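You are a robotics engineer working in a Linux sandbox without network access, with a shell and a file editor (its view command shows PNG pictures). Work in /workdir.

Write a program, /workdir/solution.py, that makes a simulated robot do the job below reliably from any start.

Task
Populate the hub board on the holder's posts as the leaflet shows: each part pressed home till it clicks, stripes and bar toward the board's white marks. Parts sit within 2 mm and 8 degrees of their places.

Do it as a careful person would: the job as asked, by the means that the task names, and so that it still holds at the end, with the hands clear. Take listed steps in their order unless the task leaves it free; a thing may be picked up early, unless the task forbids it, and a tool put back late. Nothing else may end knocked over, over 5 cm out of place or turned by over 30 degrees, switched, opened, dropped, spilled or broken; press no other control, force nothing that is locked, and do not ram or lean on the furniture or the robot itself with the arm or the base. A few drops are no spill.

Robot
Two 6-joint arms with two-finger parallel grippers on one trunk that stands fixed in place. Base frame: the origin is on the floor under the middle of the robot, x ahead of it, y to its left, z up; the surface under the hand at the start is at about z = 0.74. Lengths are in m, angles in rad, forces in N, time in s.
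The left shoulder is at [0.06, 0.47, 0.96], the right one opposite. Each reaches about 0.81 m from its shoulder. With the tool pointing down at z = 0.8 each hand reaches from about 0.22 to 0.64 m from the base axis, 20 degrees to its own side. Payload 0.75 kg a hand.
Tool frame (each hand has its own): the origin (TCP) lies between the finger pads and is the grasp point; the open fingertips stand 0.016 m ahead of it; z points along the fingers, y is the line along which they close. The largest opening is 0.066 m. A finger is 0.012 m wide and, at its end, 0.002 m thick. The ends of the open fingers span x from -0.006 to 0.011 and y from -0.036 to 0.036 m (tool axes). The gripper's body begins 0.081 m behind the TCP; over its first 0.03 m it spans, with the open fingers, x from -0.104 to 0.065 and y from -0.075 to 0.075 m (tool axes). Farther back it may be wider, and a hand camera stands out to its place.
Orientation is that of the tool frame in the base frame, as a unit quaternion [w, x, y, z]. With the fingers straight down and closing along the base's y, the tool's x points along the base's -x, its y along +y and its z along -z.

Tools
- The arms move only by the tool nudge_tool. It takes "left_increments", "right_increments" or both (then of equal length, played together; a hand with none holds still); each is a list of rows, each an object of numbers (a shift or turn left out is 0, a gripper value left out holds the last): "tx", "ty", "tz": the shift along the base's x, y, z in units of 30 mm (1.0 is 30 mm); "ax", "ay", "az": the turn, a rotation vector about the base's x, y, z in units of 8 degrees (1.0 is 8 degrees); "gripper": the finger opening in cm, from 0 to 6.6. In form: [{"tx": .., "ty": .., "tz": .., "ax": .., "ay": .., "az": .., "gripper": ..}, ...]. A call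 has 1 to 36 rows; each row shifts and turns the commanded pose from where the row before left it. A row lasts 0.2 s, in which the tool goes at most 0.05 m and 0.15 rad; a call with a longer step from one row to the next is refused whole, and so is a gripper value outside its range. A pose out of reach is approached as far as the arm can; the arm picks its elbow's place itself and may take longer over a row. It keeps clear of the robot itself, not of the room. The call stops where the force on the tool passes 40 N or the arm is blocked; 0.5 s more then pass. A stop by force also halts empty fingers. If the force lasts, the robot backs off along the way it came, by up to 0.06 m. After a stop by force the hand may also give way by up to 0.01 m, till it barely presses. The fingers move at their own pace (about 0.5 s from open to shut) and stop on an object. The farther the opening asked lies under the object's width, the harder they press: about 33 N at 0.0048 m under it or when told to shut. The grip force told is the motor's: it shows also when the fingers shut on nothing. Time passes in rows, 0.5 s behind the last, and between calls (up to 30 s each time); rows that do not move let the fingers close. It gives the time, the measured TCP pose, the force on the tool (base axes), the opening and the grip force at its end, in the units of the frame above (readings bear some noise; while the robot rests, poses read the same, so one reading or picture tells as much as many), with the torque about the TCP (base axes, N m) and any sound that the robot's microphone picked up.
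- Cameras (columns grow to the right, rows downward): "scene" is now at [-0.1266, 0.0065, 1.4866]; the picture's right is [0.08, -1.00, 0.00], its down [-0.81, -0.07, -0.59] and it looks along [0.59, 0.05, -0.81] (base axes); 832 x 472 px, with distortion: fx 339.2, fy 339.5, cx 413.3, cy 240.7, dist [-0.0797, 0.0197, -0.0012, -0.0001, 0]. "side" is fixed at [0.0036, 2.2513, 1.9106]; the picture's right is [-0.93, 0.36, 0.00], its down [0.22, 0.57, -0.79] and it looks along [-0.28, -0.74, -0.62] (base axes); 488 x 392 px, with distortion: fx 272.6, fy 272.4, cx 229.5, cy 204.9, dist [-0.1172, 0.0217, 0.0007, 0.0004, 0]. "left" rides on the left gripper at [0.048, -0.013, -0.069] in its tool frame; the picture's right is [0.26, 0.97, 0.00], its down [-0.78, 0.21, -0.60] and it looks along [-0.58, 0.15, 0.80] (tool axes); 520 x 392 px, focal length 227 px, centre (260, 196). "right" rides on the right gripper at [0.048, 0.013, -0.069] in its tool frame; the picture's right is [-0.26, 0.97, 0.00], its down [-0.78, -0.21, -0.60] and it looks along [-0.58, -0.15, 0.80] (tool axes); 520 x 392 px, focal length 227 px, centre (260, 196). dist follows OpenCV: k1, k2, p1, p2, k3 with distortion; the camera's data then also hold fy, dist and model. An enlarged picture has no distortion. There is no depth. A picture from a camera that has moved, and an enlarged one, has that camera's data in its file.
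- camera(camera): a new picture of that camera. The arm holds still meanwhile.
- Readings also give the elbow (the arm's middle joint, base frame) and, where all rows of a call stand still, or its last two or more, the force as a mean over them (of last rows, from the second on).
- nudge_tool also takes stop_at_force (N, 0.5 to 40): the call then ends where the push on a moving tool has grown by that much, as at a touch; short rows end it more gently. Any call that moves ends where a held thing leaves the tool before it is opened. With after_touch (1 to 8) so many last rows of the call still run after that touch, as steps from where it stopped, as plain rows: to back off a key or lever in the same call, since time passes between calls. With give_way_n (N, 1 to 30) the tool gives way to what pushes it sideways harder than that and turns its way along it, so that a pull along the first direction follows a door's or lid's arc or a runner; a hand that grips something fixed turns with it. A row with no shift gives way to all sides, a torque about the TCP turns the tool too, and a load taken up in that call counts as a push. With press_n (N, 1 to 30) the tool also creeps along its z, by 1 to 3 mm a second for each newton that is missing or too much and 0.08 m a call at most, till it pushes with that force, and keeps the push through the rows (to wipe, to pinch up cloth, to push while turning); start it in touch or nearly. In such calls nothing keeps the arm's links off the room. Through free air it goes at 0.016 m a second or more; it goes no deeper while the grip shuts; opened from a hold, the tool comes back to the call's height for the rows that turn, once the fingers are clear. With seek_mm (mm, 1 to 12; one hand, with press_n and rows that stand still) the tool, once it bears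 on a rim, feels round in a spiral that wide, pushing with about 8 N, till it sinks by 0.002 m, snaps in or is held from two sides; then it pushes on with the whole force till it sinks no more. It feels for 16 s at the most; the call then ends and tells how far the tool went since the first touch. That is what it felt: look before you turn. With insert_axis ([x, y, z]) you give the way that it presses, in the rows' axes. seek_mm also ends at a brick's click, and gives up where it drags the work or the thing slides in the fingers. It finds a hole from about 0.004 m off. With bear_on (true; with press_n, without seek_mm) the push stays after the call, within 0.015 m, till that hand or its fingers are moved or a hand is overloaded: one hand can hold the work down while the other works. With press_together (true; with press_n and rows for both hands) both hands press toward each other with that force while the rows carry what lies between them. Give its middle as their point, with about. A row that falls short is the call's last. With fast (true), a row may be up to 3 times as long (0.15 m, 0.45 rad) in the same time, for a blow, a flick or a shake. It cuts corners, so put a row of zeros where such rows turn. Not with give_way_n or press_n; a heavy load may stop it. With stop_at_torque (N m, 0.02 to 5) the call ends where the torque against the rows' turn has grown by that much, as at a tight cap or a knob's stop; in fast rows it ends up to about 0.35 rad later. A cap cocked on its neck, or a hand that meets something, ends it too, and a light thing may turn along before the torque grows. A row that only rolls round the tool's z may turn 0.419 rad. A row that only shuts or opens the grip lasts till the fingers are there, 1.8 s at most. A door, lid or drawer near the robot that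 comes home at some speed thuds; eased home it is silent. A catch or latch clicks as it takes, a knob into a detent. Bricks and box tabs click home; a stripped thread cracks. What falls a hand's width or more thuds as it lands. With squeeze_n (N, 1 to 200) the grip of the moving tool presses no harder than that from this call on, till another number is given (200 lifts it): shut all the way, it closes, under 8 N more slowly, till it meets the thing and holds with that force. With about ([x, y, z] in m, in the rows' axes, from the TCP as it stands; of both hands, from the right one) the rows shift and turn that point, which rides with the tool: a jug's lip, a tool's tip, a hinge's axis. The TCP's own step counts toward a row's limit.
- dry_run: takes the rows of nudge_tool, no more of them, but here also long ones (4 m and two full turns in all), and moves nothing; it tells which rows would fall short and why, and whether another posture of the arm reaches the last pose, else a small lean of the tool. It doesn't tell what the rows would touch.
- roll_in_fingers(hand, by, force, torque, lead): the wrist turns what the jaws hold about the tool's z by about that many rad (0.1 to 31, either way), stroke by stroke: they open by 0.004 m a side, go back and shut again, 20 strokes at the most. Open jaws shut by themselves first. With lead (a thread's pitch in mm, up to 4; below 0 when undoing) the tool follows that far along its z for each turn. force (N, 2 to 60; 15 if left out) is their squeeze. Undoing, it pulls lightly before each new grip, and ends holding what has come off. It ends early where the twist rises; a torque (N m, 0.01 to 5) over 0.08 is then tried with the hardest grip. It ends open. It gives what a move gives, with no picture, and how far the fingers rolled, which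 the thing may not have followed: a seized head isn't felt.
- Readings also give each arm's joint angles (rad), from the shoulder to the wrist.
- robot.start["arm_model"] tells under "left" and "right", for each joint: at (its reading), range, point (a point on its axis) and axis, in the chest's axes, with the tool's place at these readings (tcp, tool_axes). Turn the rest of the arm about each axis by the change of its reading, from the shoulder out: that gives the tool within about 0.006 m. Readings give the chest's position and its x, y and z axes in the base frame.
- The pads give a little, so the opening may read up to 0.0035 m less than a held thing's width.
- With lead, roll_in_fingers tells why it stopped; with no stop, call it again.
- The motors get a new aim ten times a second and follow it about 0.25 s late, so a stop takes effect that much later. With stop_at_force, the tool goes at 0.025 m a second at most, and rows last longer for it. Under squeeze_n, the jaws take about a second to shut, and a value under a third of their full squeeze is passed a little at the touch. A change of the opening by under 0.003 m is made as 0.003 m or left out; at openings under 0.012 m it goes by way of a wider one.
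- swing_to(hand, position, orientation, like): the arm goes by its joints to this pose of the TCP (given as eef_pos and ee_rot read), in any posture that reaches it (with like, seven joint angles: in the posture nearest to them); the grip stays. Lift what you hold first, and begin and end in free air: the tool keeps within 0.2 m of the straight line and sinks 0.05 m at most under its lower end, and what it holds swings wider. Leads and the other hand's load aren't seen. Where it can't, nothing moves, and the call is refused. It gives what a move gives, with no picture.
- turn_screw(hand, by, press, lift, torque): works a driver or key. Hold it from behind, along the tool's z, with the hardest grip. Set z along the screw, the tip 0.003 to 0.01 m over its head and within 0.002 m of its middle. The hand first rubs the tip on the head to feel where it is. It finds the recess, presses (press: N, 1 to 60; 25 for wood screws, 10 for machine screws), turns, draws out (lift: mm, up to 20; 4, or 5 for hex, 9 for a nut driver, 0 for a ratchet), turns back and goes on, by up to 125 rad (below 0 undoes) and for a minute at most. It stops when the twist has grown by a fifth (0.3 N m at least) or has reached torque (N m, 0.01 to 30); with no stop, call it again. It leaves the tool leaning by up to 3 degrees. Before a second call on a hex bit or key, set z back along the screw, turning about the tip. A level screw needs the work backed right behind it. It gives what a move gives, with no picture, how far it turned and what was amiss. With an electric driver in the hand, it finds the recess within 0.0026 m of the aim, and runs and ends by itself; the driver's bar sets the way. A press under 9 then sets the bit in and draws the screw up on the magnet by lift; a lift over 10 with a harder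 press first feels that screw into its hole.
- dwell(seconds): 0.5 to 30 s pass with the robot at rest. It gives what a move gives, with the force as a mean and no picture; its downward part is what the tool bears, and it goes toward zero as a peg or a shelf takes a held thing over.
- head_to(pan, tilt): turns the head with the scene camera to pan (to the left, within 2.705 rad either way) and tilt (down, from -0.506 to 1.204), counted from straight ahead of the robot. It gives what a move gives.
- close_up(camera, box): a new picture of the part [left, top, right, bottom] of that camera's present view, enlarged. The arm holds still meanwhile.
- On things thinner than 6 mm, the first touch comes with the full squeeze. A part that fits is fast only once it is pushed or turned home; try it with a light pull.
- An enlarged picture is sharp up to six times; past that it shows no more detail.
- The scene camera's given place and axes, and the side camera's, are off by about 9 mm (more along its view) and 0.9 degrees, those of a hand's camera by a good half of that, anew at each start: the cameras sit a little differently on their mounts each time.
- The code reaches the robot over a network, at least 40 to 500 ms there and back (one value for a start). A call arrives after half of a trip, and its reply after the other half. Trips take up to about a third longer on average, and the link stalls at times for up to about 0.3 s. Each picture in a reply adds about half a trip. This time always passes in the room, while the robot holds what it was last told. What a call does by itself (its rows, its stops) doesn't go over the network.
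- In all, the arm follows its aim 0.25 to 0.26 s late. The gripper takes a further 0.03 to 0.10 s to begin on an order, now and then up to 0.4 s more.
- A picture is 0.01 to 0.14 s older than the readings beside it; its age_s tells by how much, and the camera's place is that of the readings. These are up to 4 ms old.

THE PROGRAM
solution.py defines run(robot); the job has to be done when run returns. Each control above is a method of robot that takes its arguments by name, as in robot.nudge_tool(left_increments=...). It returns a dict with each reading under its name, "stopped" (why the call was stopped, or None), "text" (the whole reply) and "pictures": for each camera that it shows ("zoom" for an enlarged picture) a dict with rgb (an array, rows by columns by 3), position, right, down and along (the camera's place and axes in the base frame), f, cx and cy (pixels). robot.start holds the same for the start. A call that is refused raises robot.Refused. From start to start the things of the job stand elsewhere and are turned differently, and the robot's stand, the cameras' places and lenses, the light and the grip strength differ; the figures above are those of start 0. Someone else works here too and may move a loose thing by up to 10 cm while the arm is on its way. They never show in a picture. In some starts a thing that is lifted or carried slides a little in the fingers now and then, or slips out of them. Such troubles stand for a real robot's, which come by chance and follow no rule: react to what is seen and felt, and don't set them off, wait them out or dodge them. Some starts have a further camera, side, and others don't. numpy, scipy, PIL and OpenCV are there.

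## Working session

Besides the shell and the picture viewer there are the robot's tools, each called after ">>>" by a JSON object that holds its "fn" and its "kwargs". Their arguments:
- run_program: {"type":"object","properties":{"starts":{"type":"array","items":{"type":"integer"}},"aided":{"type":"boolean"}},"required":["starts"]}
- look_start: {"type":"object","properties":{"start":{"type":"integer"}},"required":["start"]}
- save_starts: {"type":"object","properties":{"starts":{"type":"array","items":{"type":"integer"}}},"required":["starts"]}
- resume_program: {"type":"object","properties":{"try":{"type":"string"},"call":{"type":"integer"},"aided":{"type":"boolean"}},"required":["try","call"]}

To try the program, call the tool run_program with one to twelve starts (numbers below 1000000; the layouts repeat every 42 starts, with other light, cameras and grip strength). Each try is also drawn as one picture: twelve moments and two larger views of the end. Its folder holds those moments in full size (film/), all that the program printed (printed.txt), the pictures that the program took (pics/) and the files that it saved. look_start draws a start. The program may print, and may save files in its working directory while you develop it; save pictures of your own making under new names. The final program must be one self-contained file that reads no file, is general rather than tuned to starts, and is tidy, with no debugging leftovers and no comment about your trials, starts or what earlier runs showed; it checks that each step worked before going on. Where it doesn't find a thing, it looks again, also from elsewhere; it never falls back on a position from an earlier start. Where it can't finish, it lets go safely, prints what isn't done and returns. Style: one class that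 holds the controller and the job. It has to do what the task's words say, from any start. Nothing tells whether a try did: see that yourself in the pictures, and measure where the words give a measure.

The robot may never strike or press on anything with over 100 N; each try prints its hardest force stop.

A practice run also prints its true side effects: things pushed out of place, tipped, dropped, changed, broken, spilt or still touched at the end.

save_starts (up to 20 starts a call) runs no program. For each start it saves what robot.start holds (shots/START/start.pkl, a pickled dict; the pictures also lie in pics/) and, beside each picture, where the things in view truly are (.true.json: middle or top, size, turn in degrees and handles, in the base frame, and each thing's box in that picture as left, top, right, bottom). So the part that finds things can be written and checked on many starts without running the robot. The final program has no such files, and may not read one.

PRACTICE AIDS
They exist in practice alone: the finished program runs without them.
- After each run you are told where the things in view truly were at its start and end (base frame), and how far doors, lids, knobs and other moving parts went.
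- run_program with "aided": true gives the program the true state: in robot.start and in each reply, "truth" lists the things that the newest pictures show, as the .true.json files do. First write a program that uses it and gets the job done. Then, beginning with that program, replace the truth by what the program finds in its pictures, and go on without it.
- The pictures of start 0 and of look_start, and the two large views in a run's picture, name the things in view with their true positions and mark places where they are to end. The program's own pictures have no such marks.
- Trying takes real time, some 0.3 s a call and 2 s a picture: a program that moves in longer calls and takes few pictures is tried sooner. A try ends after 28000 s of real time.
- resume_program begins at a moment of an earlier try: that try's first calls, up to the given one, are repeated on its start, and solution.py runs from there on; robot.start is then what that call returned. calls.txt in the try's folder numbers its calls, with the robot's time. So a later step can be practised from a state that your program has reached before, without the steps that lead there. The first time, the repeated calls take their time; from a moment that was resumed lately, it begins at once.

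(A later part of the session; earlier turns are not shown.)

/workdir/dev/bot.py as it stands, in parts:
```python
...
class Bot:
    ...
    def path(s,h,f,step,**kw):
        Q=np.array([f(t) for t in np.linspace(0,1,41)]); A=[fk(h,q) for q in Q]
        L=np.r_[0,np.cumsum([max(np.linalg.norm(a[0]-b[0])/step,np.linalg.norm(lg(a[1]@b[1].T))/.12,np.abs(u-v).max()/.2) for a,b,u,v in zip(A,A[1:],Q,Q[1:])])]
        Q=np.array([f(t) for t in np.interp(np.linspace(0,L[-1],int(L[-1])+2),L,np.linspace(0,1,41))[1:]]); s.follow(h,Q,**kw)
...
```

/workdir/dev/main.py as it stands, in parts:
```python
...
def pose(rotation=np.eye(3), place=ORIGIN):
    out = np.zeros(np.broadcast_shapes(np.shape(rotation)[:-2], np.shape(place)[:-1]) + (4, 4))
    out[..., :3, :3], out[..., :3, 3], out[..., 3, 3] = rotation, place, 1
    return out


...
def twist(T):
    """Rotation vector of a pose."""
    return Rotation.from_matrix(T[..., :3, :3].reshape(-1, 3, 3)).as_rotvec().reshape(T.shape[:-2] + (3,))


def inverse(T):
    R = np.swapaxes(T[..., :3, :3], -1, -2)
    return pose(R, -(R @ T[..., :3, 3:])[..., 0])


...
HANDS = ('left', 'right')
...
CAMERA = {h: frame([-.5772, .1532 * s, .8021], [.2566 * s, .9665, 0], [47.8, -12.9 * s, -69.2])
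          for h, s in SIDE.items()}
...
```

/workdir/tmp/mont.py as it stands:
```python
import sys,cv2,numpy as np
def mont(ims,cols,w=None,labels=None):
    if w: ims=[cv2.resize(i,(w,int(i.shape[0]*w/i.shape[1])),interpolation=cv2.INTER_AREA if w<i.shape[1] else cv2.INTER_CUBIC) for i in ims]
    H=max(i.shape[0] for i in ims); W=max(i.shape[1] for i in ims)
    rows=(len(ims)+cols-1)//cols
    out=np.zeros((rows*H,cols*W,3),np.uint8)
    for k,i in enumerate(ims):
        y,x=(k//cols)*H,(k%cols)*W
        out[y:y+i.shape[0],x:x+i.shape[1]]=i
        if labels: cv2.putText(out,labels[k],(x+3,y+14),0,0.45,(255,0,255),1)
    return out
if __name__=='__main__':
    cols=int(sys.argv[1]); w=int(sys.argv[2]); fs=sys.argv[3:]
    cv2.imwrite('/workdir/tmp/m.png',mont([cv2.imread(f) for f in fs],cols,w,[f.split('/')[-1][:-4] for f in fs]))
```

View /workdir/tmp/m.png

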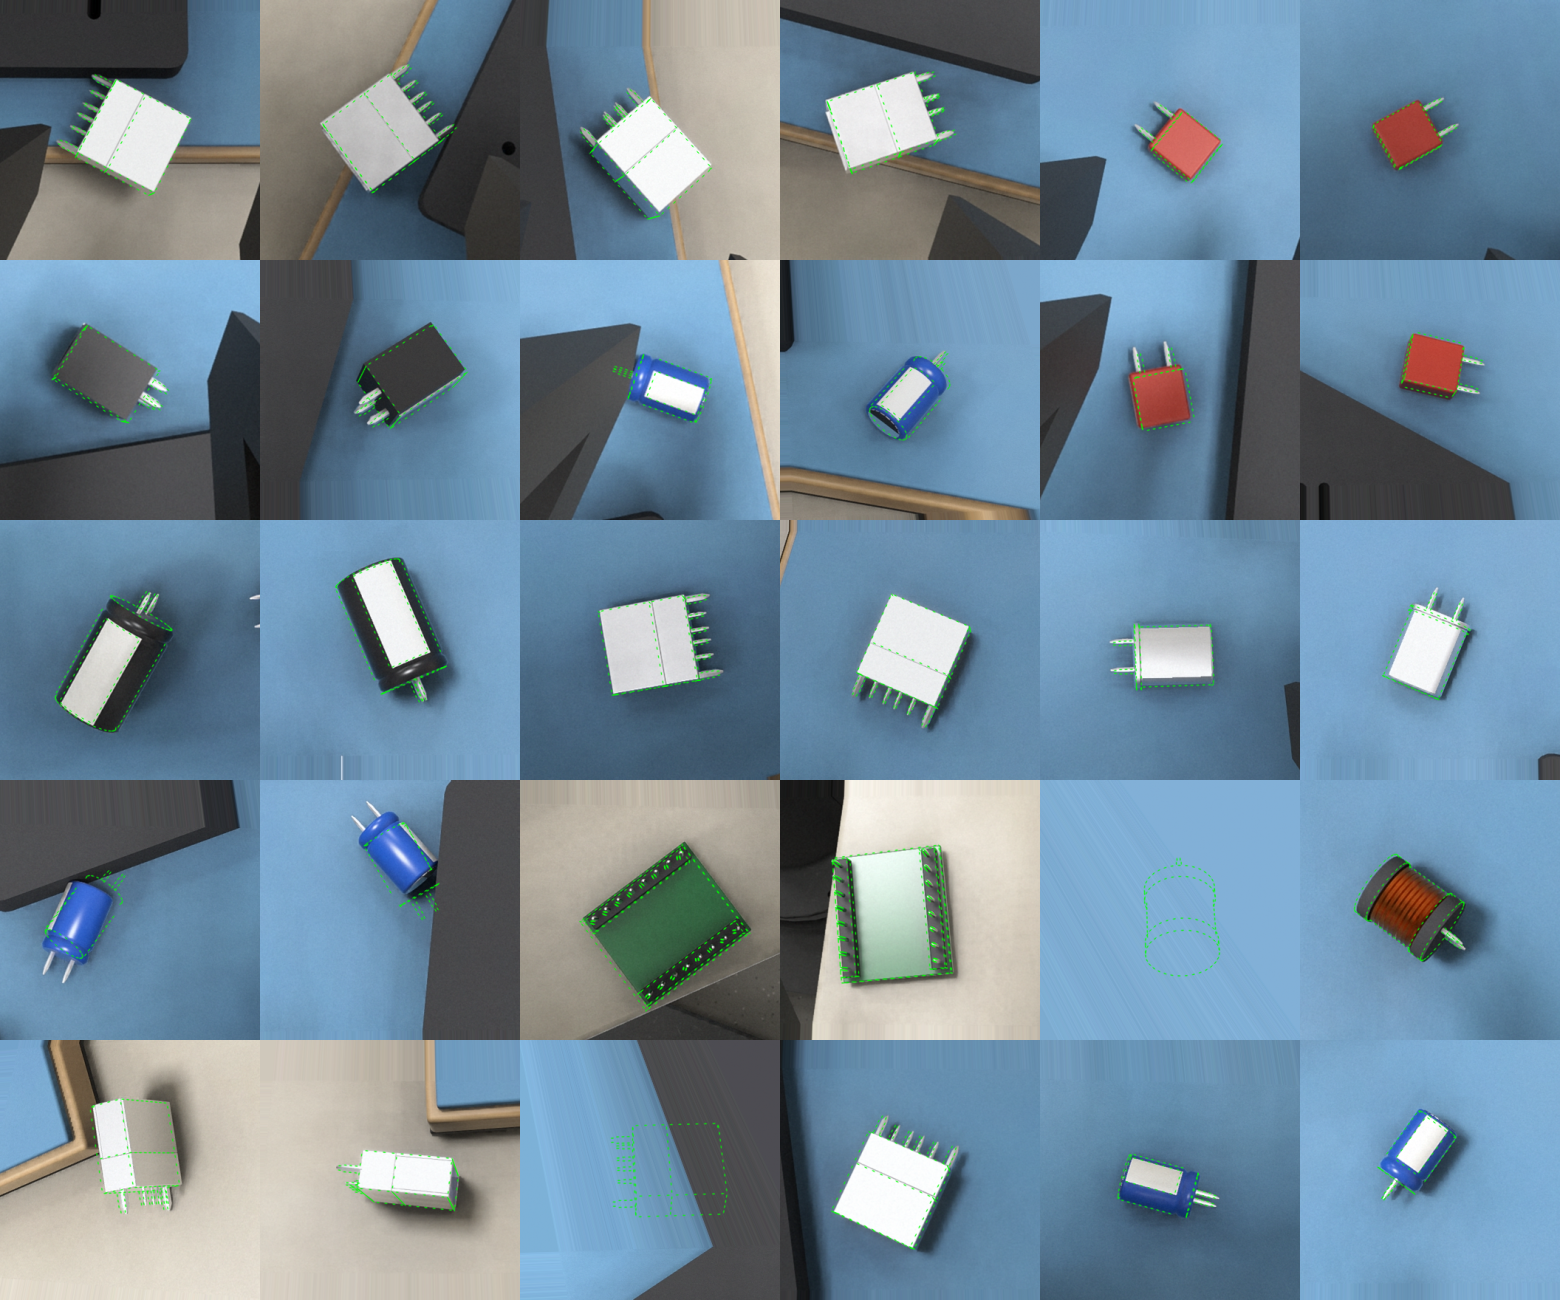

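```bash
cd /workdir; cat runs/030_start0/solution.py; cat runs/030_start0/printed.txt | head -60; echo ======; cat runs/032_start0/solution.py; cat runs/032_start0/printed.txt | head -40; echo =====; cat runs/033_start0/printed.txt | tail -12; python -c "
import pickle
s=pickle.load(open('shots/0/start.pkl','rb')); print(s.keys()); print(s['text'][:1500]); print(s['pictures']['scene'].keys())"
```

```text
import sys; sys.path.insert(0,'/workdir/dev'); sys.path.insert(0,'/workdir/tmp')
from bot import *
def run(robot):
    robot.start=robot.nudge_tool(left_increments=[{}])
    c=Bot(robot); h='left'; o='right'
    tb,Rb,ti,Ri,seat,slack=pickle.load(open('/workdir/tmp/state.pkl','rb'))
    ti=np.array([4.9,-.3,18.9]); cmd=np.zeros(3)
    tip=lambda:c.pose(h,pt=ti-4.4*Ri[:,2])[0]-seat+[-.15,.35,0]
    def go(*W,hold=0):
        nonlocal cmd
        W=np.array([cmd]+list(W)); c.send(h,[np.r_[d,0,0,0] for d in np.diff(W,axis=0)],hold=hold); cmd=W[-1]
    def look(n):
        for a in(h,o): c.shot(a,tip()+seat+[0,0,4],5,n)
    try:
        print(tip()); B=np.array([-3.,0,-2])
        for i in range(10):
            go(B+[0,0,5],B+[0,0,10]); a=tip(); go(B+[0,0,5],B,B+[0,0,-3],B+[0,0,-6]); print(i,a,tip(),c.force(h))
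        for i in range(16):
            B[:2]-=(.9 if i<2 else .5)*tip()[:2]
            go(B+[0,0,5],B+[0,0,10]); a=tip(); go(B+[0,0,5],B,B+[0,0,-3],B+[0,0,-6]); print(i,a,tip(),c.force(h))
            if np.hypot(*tip()[:2])<.5 or tip()[2]<-1: look(str(i))
            if tip()[2]<-1: break
        look('end')
    finally: c.save()
[-1.37 -0.31  1.16]
0 [-3.55  1.17 -0.16] [-3.04 -0.5  -0.16] [-2.6  5.   6. ]
1 [-4.81  0.81 -0.3 ] [-3.45 -0.6  -0.18] [-3.7  4.3  6.1]
2 [-4.83  0.62 -0.12] [-3.57 -0.66 -0.33] [-3.5  3.6  6.3]
3 [-5.    0.32 -0.28] [-4.04 -0.66 -0.35] [-3.4  5.8  6. ]
4 [-5.16  0.21 -0.2 ] [-3.69 -0.72 -0.39] [-4.4  6.3  6. ]
5 [-5.35  0.34 -0.1 ] [-3.76 -0.42 -0.08] [-4.3  8.6  7. ]
6 [-4.96  0.16 -0.24] [-3.71 -0.99 -0.18] [-4.2  6.6  6.7]
7 [-5.08 -0.08 -0.15] [-3.78 -1.24 -0.18] [-0.6  1.8  4.8]
8 [-5.45  0.13 -0.55] [-3.89 -1.02 -0.09] [-4.5  6.   6.9]
9 [-5.16 -0.23 -0.21] [-4.06 -1.04 -0.19] [-3.9  6.5  7.4]
0 [-4.5  -0.67 -0.19] [-1.69 -0.51 -0.13] [-4.7  7.   6.4]
1 [-2.69  0.06 -0.27] [-0.27  0.5  -2.89] [-5.1  9.6  6.2]
======
import sys; sys.path.insert(0,'/workdir/dev'); sys.path.insert(0,'/workdir/tmp')
from bot import *
def run(robot):
    robot.start=robot.nudge_tool(left_increments=[{}])
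    c=Bot(robot); h='left'; o='right'
    tb,Rb,ti,Ri,seat,slack=pickle.load(open('/workdir/tmp/state.pkl','rb'))
    CORNER=np.array([8.3,0,16])
    tip=lambda:c.pose(h,pt=CORNER)[0]-seat
    def look(n): c.shot(o,seat+[0,0,6],5,n)
    try:
        q=c.q[h].copy(); d=jac(h,q+c.cal[h][:6],CORNER)[2]*-1/KP; print(d*1e3,jac(h,q,CORNER)@d); n=0
        for i in range(10):
            a,b=fk(h,q+n*d),fk(h,q+(n+3)*d); n+=3
            c.send(h,[np.r_[b[0]-a[0],lg(b[1]@a[1].T)]],hold=2); print(n,tip(),c.force(h),c.r['left_ft_torque'])
            if i%3==2 or c.notes: look(str(i))
            if c.notes: print([k for k in c.r if not k.startswith(('left','right'))]); break
        a,b=fk(h,q+n*d),fk(h,q-8*d); c.send(h,[np.r_[b[0]-a[0],lg(b[1]@a[1].T)]/2]*2+[np.r_[0,0,15,0,0,0.]]); look('end')
    finally: c.save()
[-0.    2.47  0.97  1.63 -0.17  0.  ] [-0.51  0.68 -1.98  0.    0.    0.  ]
3 [ 1.25 -0.66 11.08] [ 2.25 -4.77  6.65] [-0.16, -0.08, -0.26]
6 [ 1.14 -0.49 10.99] [-0.05  0.07 10.13] [-0.07, -0.04, -0.22]
9 [ 1.3  -0.28 10.9 ] [ 0.8  -2.42 12.68] [-0.07, -0.09, -0.13]
12 [ 1.3  -0.2  10.88] [-0.13  0.46 16.73] [-0.22, 0.08, -0.08]
15 [ 1.21  0.18 10.84] [-0.99  1.19 19.87] [-0.07, 0.0, 0.08]
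18 [ 1.16  0.15 10.66] [-1.01  1.77 22.01] [-0.04, -0.07, -0.09]
   TEXT heard: snap
21 [0.75 0.03 9.76] [ 1.05 -2.38 23.86] [-0.02, -0.07, 0.11]
['stopped', 'text', 't', 'chest position', 'chest axes', 'head pan, tilt', 'heard', 'pictures']
=====
{'left': array([ 0.88,  0.38,  1.95,  1.43,  0.41, -1.87]), 'right': array([0.86, 0.32, 2.  , 1.42, 0.39, 2.95])} [323.52  27.8  874.56] [327.6  -43.61 886.3 ]
[  4.08 -71.41  11.74]
every row is in reach
z 1.65 up [-3.29  5.43  0.05] F [-1.8  3.6  3.7] 1.4,1.0,0.5 1.3,1.5,-1.1 -0.6,1.2,-1.0 -0.2,0.4,-0.0 0.1,-0.8,-0.5 0.7,-1.7,2.2 1.2,-1.8,2.1 0.3,-0.9,0.5 -0.5,0.2,0.3
skew 1.65 up [-0.35  4.56  4.37] F [-4.   7.4  2.1] -1.3,-0.5,0.1 -1.0,0.3,-0.9 0.3,0.4,0.2 -0.4,-0.0,0.0 -0.2,-0.5,0.5 -0.2,-0.4,-0.3 0.2,-0.4,0.2 0.6,-0.8,1.7 1.1,-1.0,1.5
z 1.06 up [-2.64  2.6  -2.57] F [-4.8  6.2  3.8] -2.2,3.8,-17.8 0.0,0.2,-4.0 -0.0,-0.1,-1.4 -0.0,0.0,-0.9 0.1,0.1,0.1 0.0,0.1,0.0 0.2,-0.1,0.9 0.6,-0.4,1.5 1.2,-0.6,1.6
skew 1.05 up [-0.58  1.26  2.15] F [-7.2 10.1  3.5] 0.9,-2.0,3.1 0.0,1.4,0.3 0.0,-1.1,0.0 -0.1,-0.5,0.6 0.3,0.0,-0.0 -0.5,0.4,-0.4 -0.1,-0.5,0.1 -0.3,0.1,0.5 0.5,0.7,-0.3
dict_keys(['stopped', 'text', 't', 'left_eef_pos', 'left_ee_rot', 'left_force', 'left_ft_torque', 'left_finger_gap', 'left_grip_force', 'left_joint angles', 'left_elbow', 'right_eef_pos', 'right_ee_rot', 'right_force', 'right_ft_torque', 'right_finger_gap', 'right_grip_force', 'right_joint angles', 'right_elbow', 'chest position', 'chest axes', 'head pan, tilt', 'pictures', 'arm_model'])
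t: 0.0
left_eef_pos: [0.4048, 0.2543, 0.9996]
left_ee_rot: [-0.007, 0.001, 1.0, 0.004]
left_force: [0.0, -0.2, -0.2]
left_ft_torque: [0.01, -0.02, -0.01]
left_finger_gap: 0.0659
left_grip_force: 0.0
left_joint angles: [0.559, 0.183, 0.0, 1.538, 0.002, 1.438, 0.555]
left_elbow: [0.1559, 0.41, 1.2439]
right_eef_pos: [0.3383, -0.0988, 1.0157]
right_ee_rot: [-0.005, -0.002, 1.0, -0.007]
right_force: [-0.8, -0.2, 0.5]
right_ft_torque: [0.0, -0.04, 0.03]
right_finger_gap: 0.0659
right_grip_force: 0.0
right_joint angles: [0.927, 0.382, 0.0, 1.19, 0.0, 1.587, 0.923]
right_elbow: [0.16, -0.3361, 1.2159]
chest position: [-0.0001, 0.0, 0.96]
chest axes: [[1.0, 0.0, 0.0], [0.0, 1.0, 0.0], [0.0, 0.0, 1.0]]
head pan, tilt: [0.08, 0.942]
dict_keys(['position', 'right', 'down', 'along', 'f', 'cx', 'cy', 'fy', 'dist', 'model', 'age_s', 'rgb'])
```

```bash
cd /workdir; cat > tmp/t2.py <<'E'
import sys; sys.path.insert(0,'/workdir/dev')
from dbg import *
np.set_printoptions(precision=3)
M={h:[] for h in HANDS}; S=[]
for s in list(range(44))+[84]:
    r=pickle.load(open(f'/workdir/shots/{s}/start.pkl','rb'))
    for h in HANDS:
        p=r['pictures'][h]; T=pose(Rotation.from_quat(np.roll(r[h+'_ee_rot'],-1)).as_matrix(),1e3*np.array(r[h+'_eef_pos']))
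        C=pose(np.c_[p['right'],p['down'],p['along']],1e3*np.array(p['position'])); D=inverse(T@CAMERA[h])@C
        M[h].append(np.r_[D[:3,3],twist(D)*1e3,p['f'],p['cx'],p['cy'],p['rgb'].shape[:2],T[:3,3]])
    p=r['pictures']['scene']; S.append(np.r_[p['position'],p['f'],p['cx'],p['cy'],p['rgb'].shape[:2],r['chest position'],r['head pan, tilt']])
for h in HANDS: print(h,np.min(M[h],0),'\n',np.max(M[h],0))
print(np.min(S,0),'\n',np.max(S,0))
A=pickle.load(open('/workdir/tmp/allparts.pkl','rb')); print(len(A),A[:3])
E
python tmp/t2.py; python tmp/mont.py 3 620 shots/{24,33,7,10,19,38}/pics/000_scene.png
```

```text
left [ -0.325  -0.303  -0.365  -1.675  -2.902  -2.136 227.4   260.    196.    392.    520.    259.5    51.1   982.5  ] 
 [   0.815    0.397    4.966    2.619    2.478    3.037  227.4    260.     196.     392.     520.     447.3    427.6   1087.1  ]
right [  -1.399   -0.978   -1.062   -1.558   -3.184   -2.148  227.4    260.     196.     392.     520.     263.4   -291.2    955.   ] 
 [   1.132    0.99     0.914    3.211    1.733    2.541  227.4    260.     196.     392.     520.     394.5     -6.2   1082.1  ]
[ -0.148  -0.043   1.469 312.9   413.3   240.7   472.    832.     -0.     -0.      0.96   -0.548   0.785] 
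 [ -0.117   0.04    1.5   431.3   413.3   240.7   472.    832.      0.      0.      0.96    0.48    1.14 ]
623 [(0, 'upright usb socket', np.float64(322.0), np.float64(211.0), np.float64(753.0), np.float64(368.4087403957729), 91, -118.0), (0, 'small capacitor', np.float64(329.0), np.float64(-122.0), np.float64(754.0), np.float64(439.8465641561839), 90, 101.0), (0, 'square usb socket', np.float64(297.0), np.float64(115.0), np.float64(755.0), np.float64(426.84189110254863), 90, -147.0)]
```

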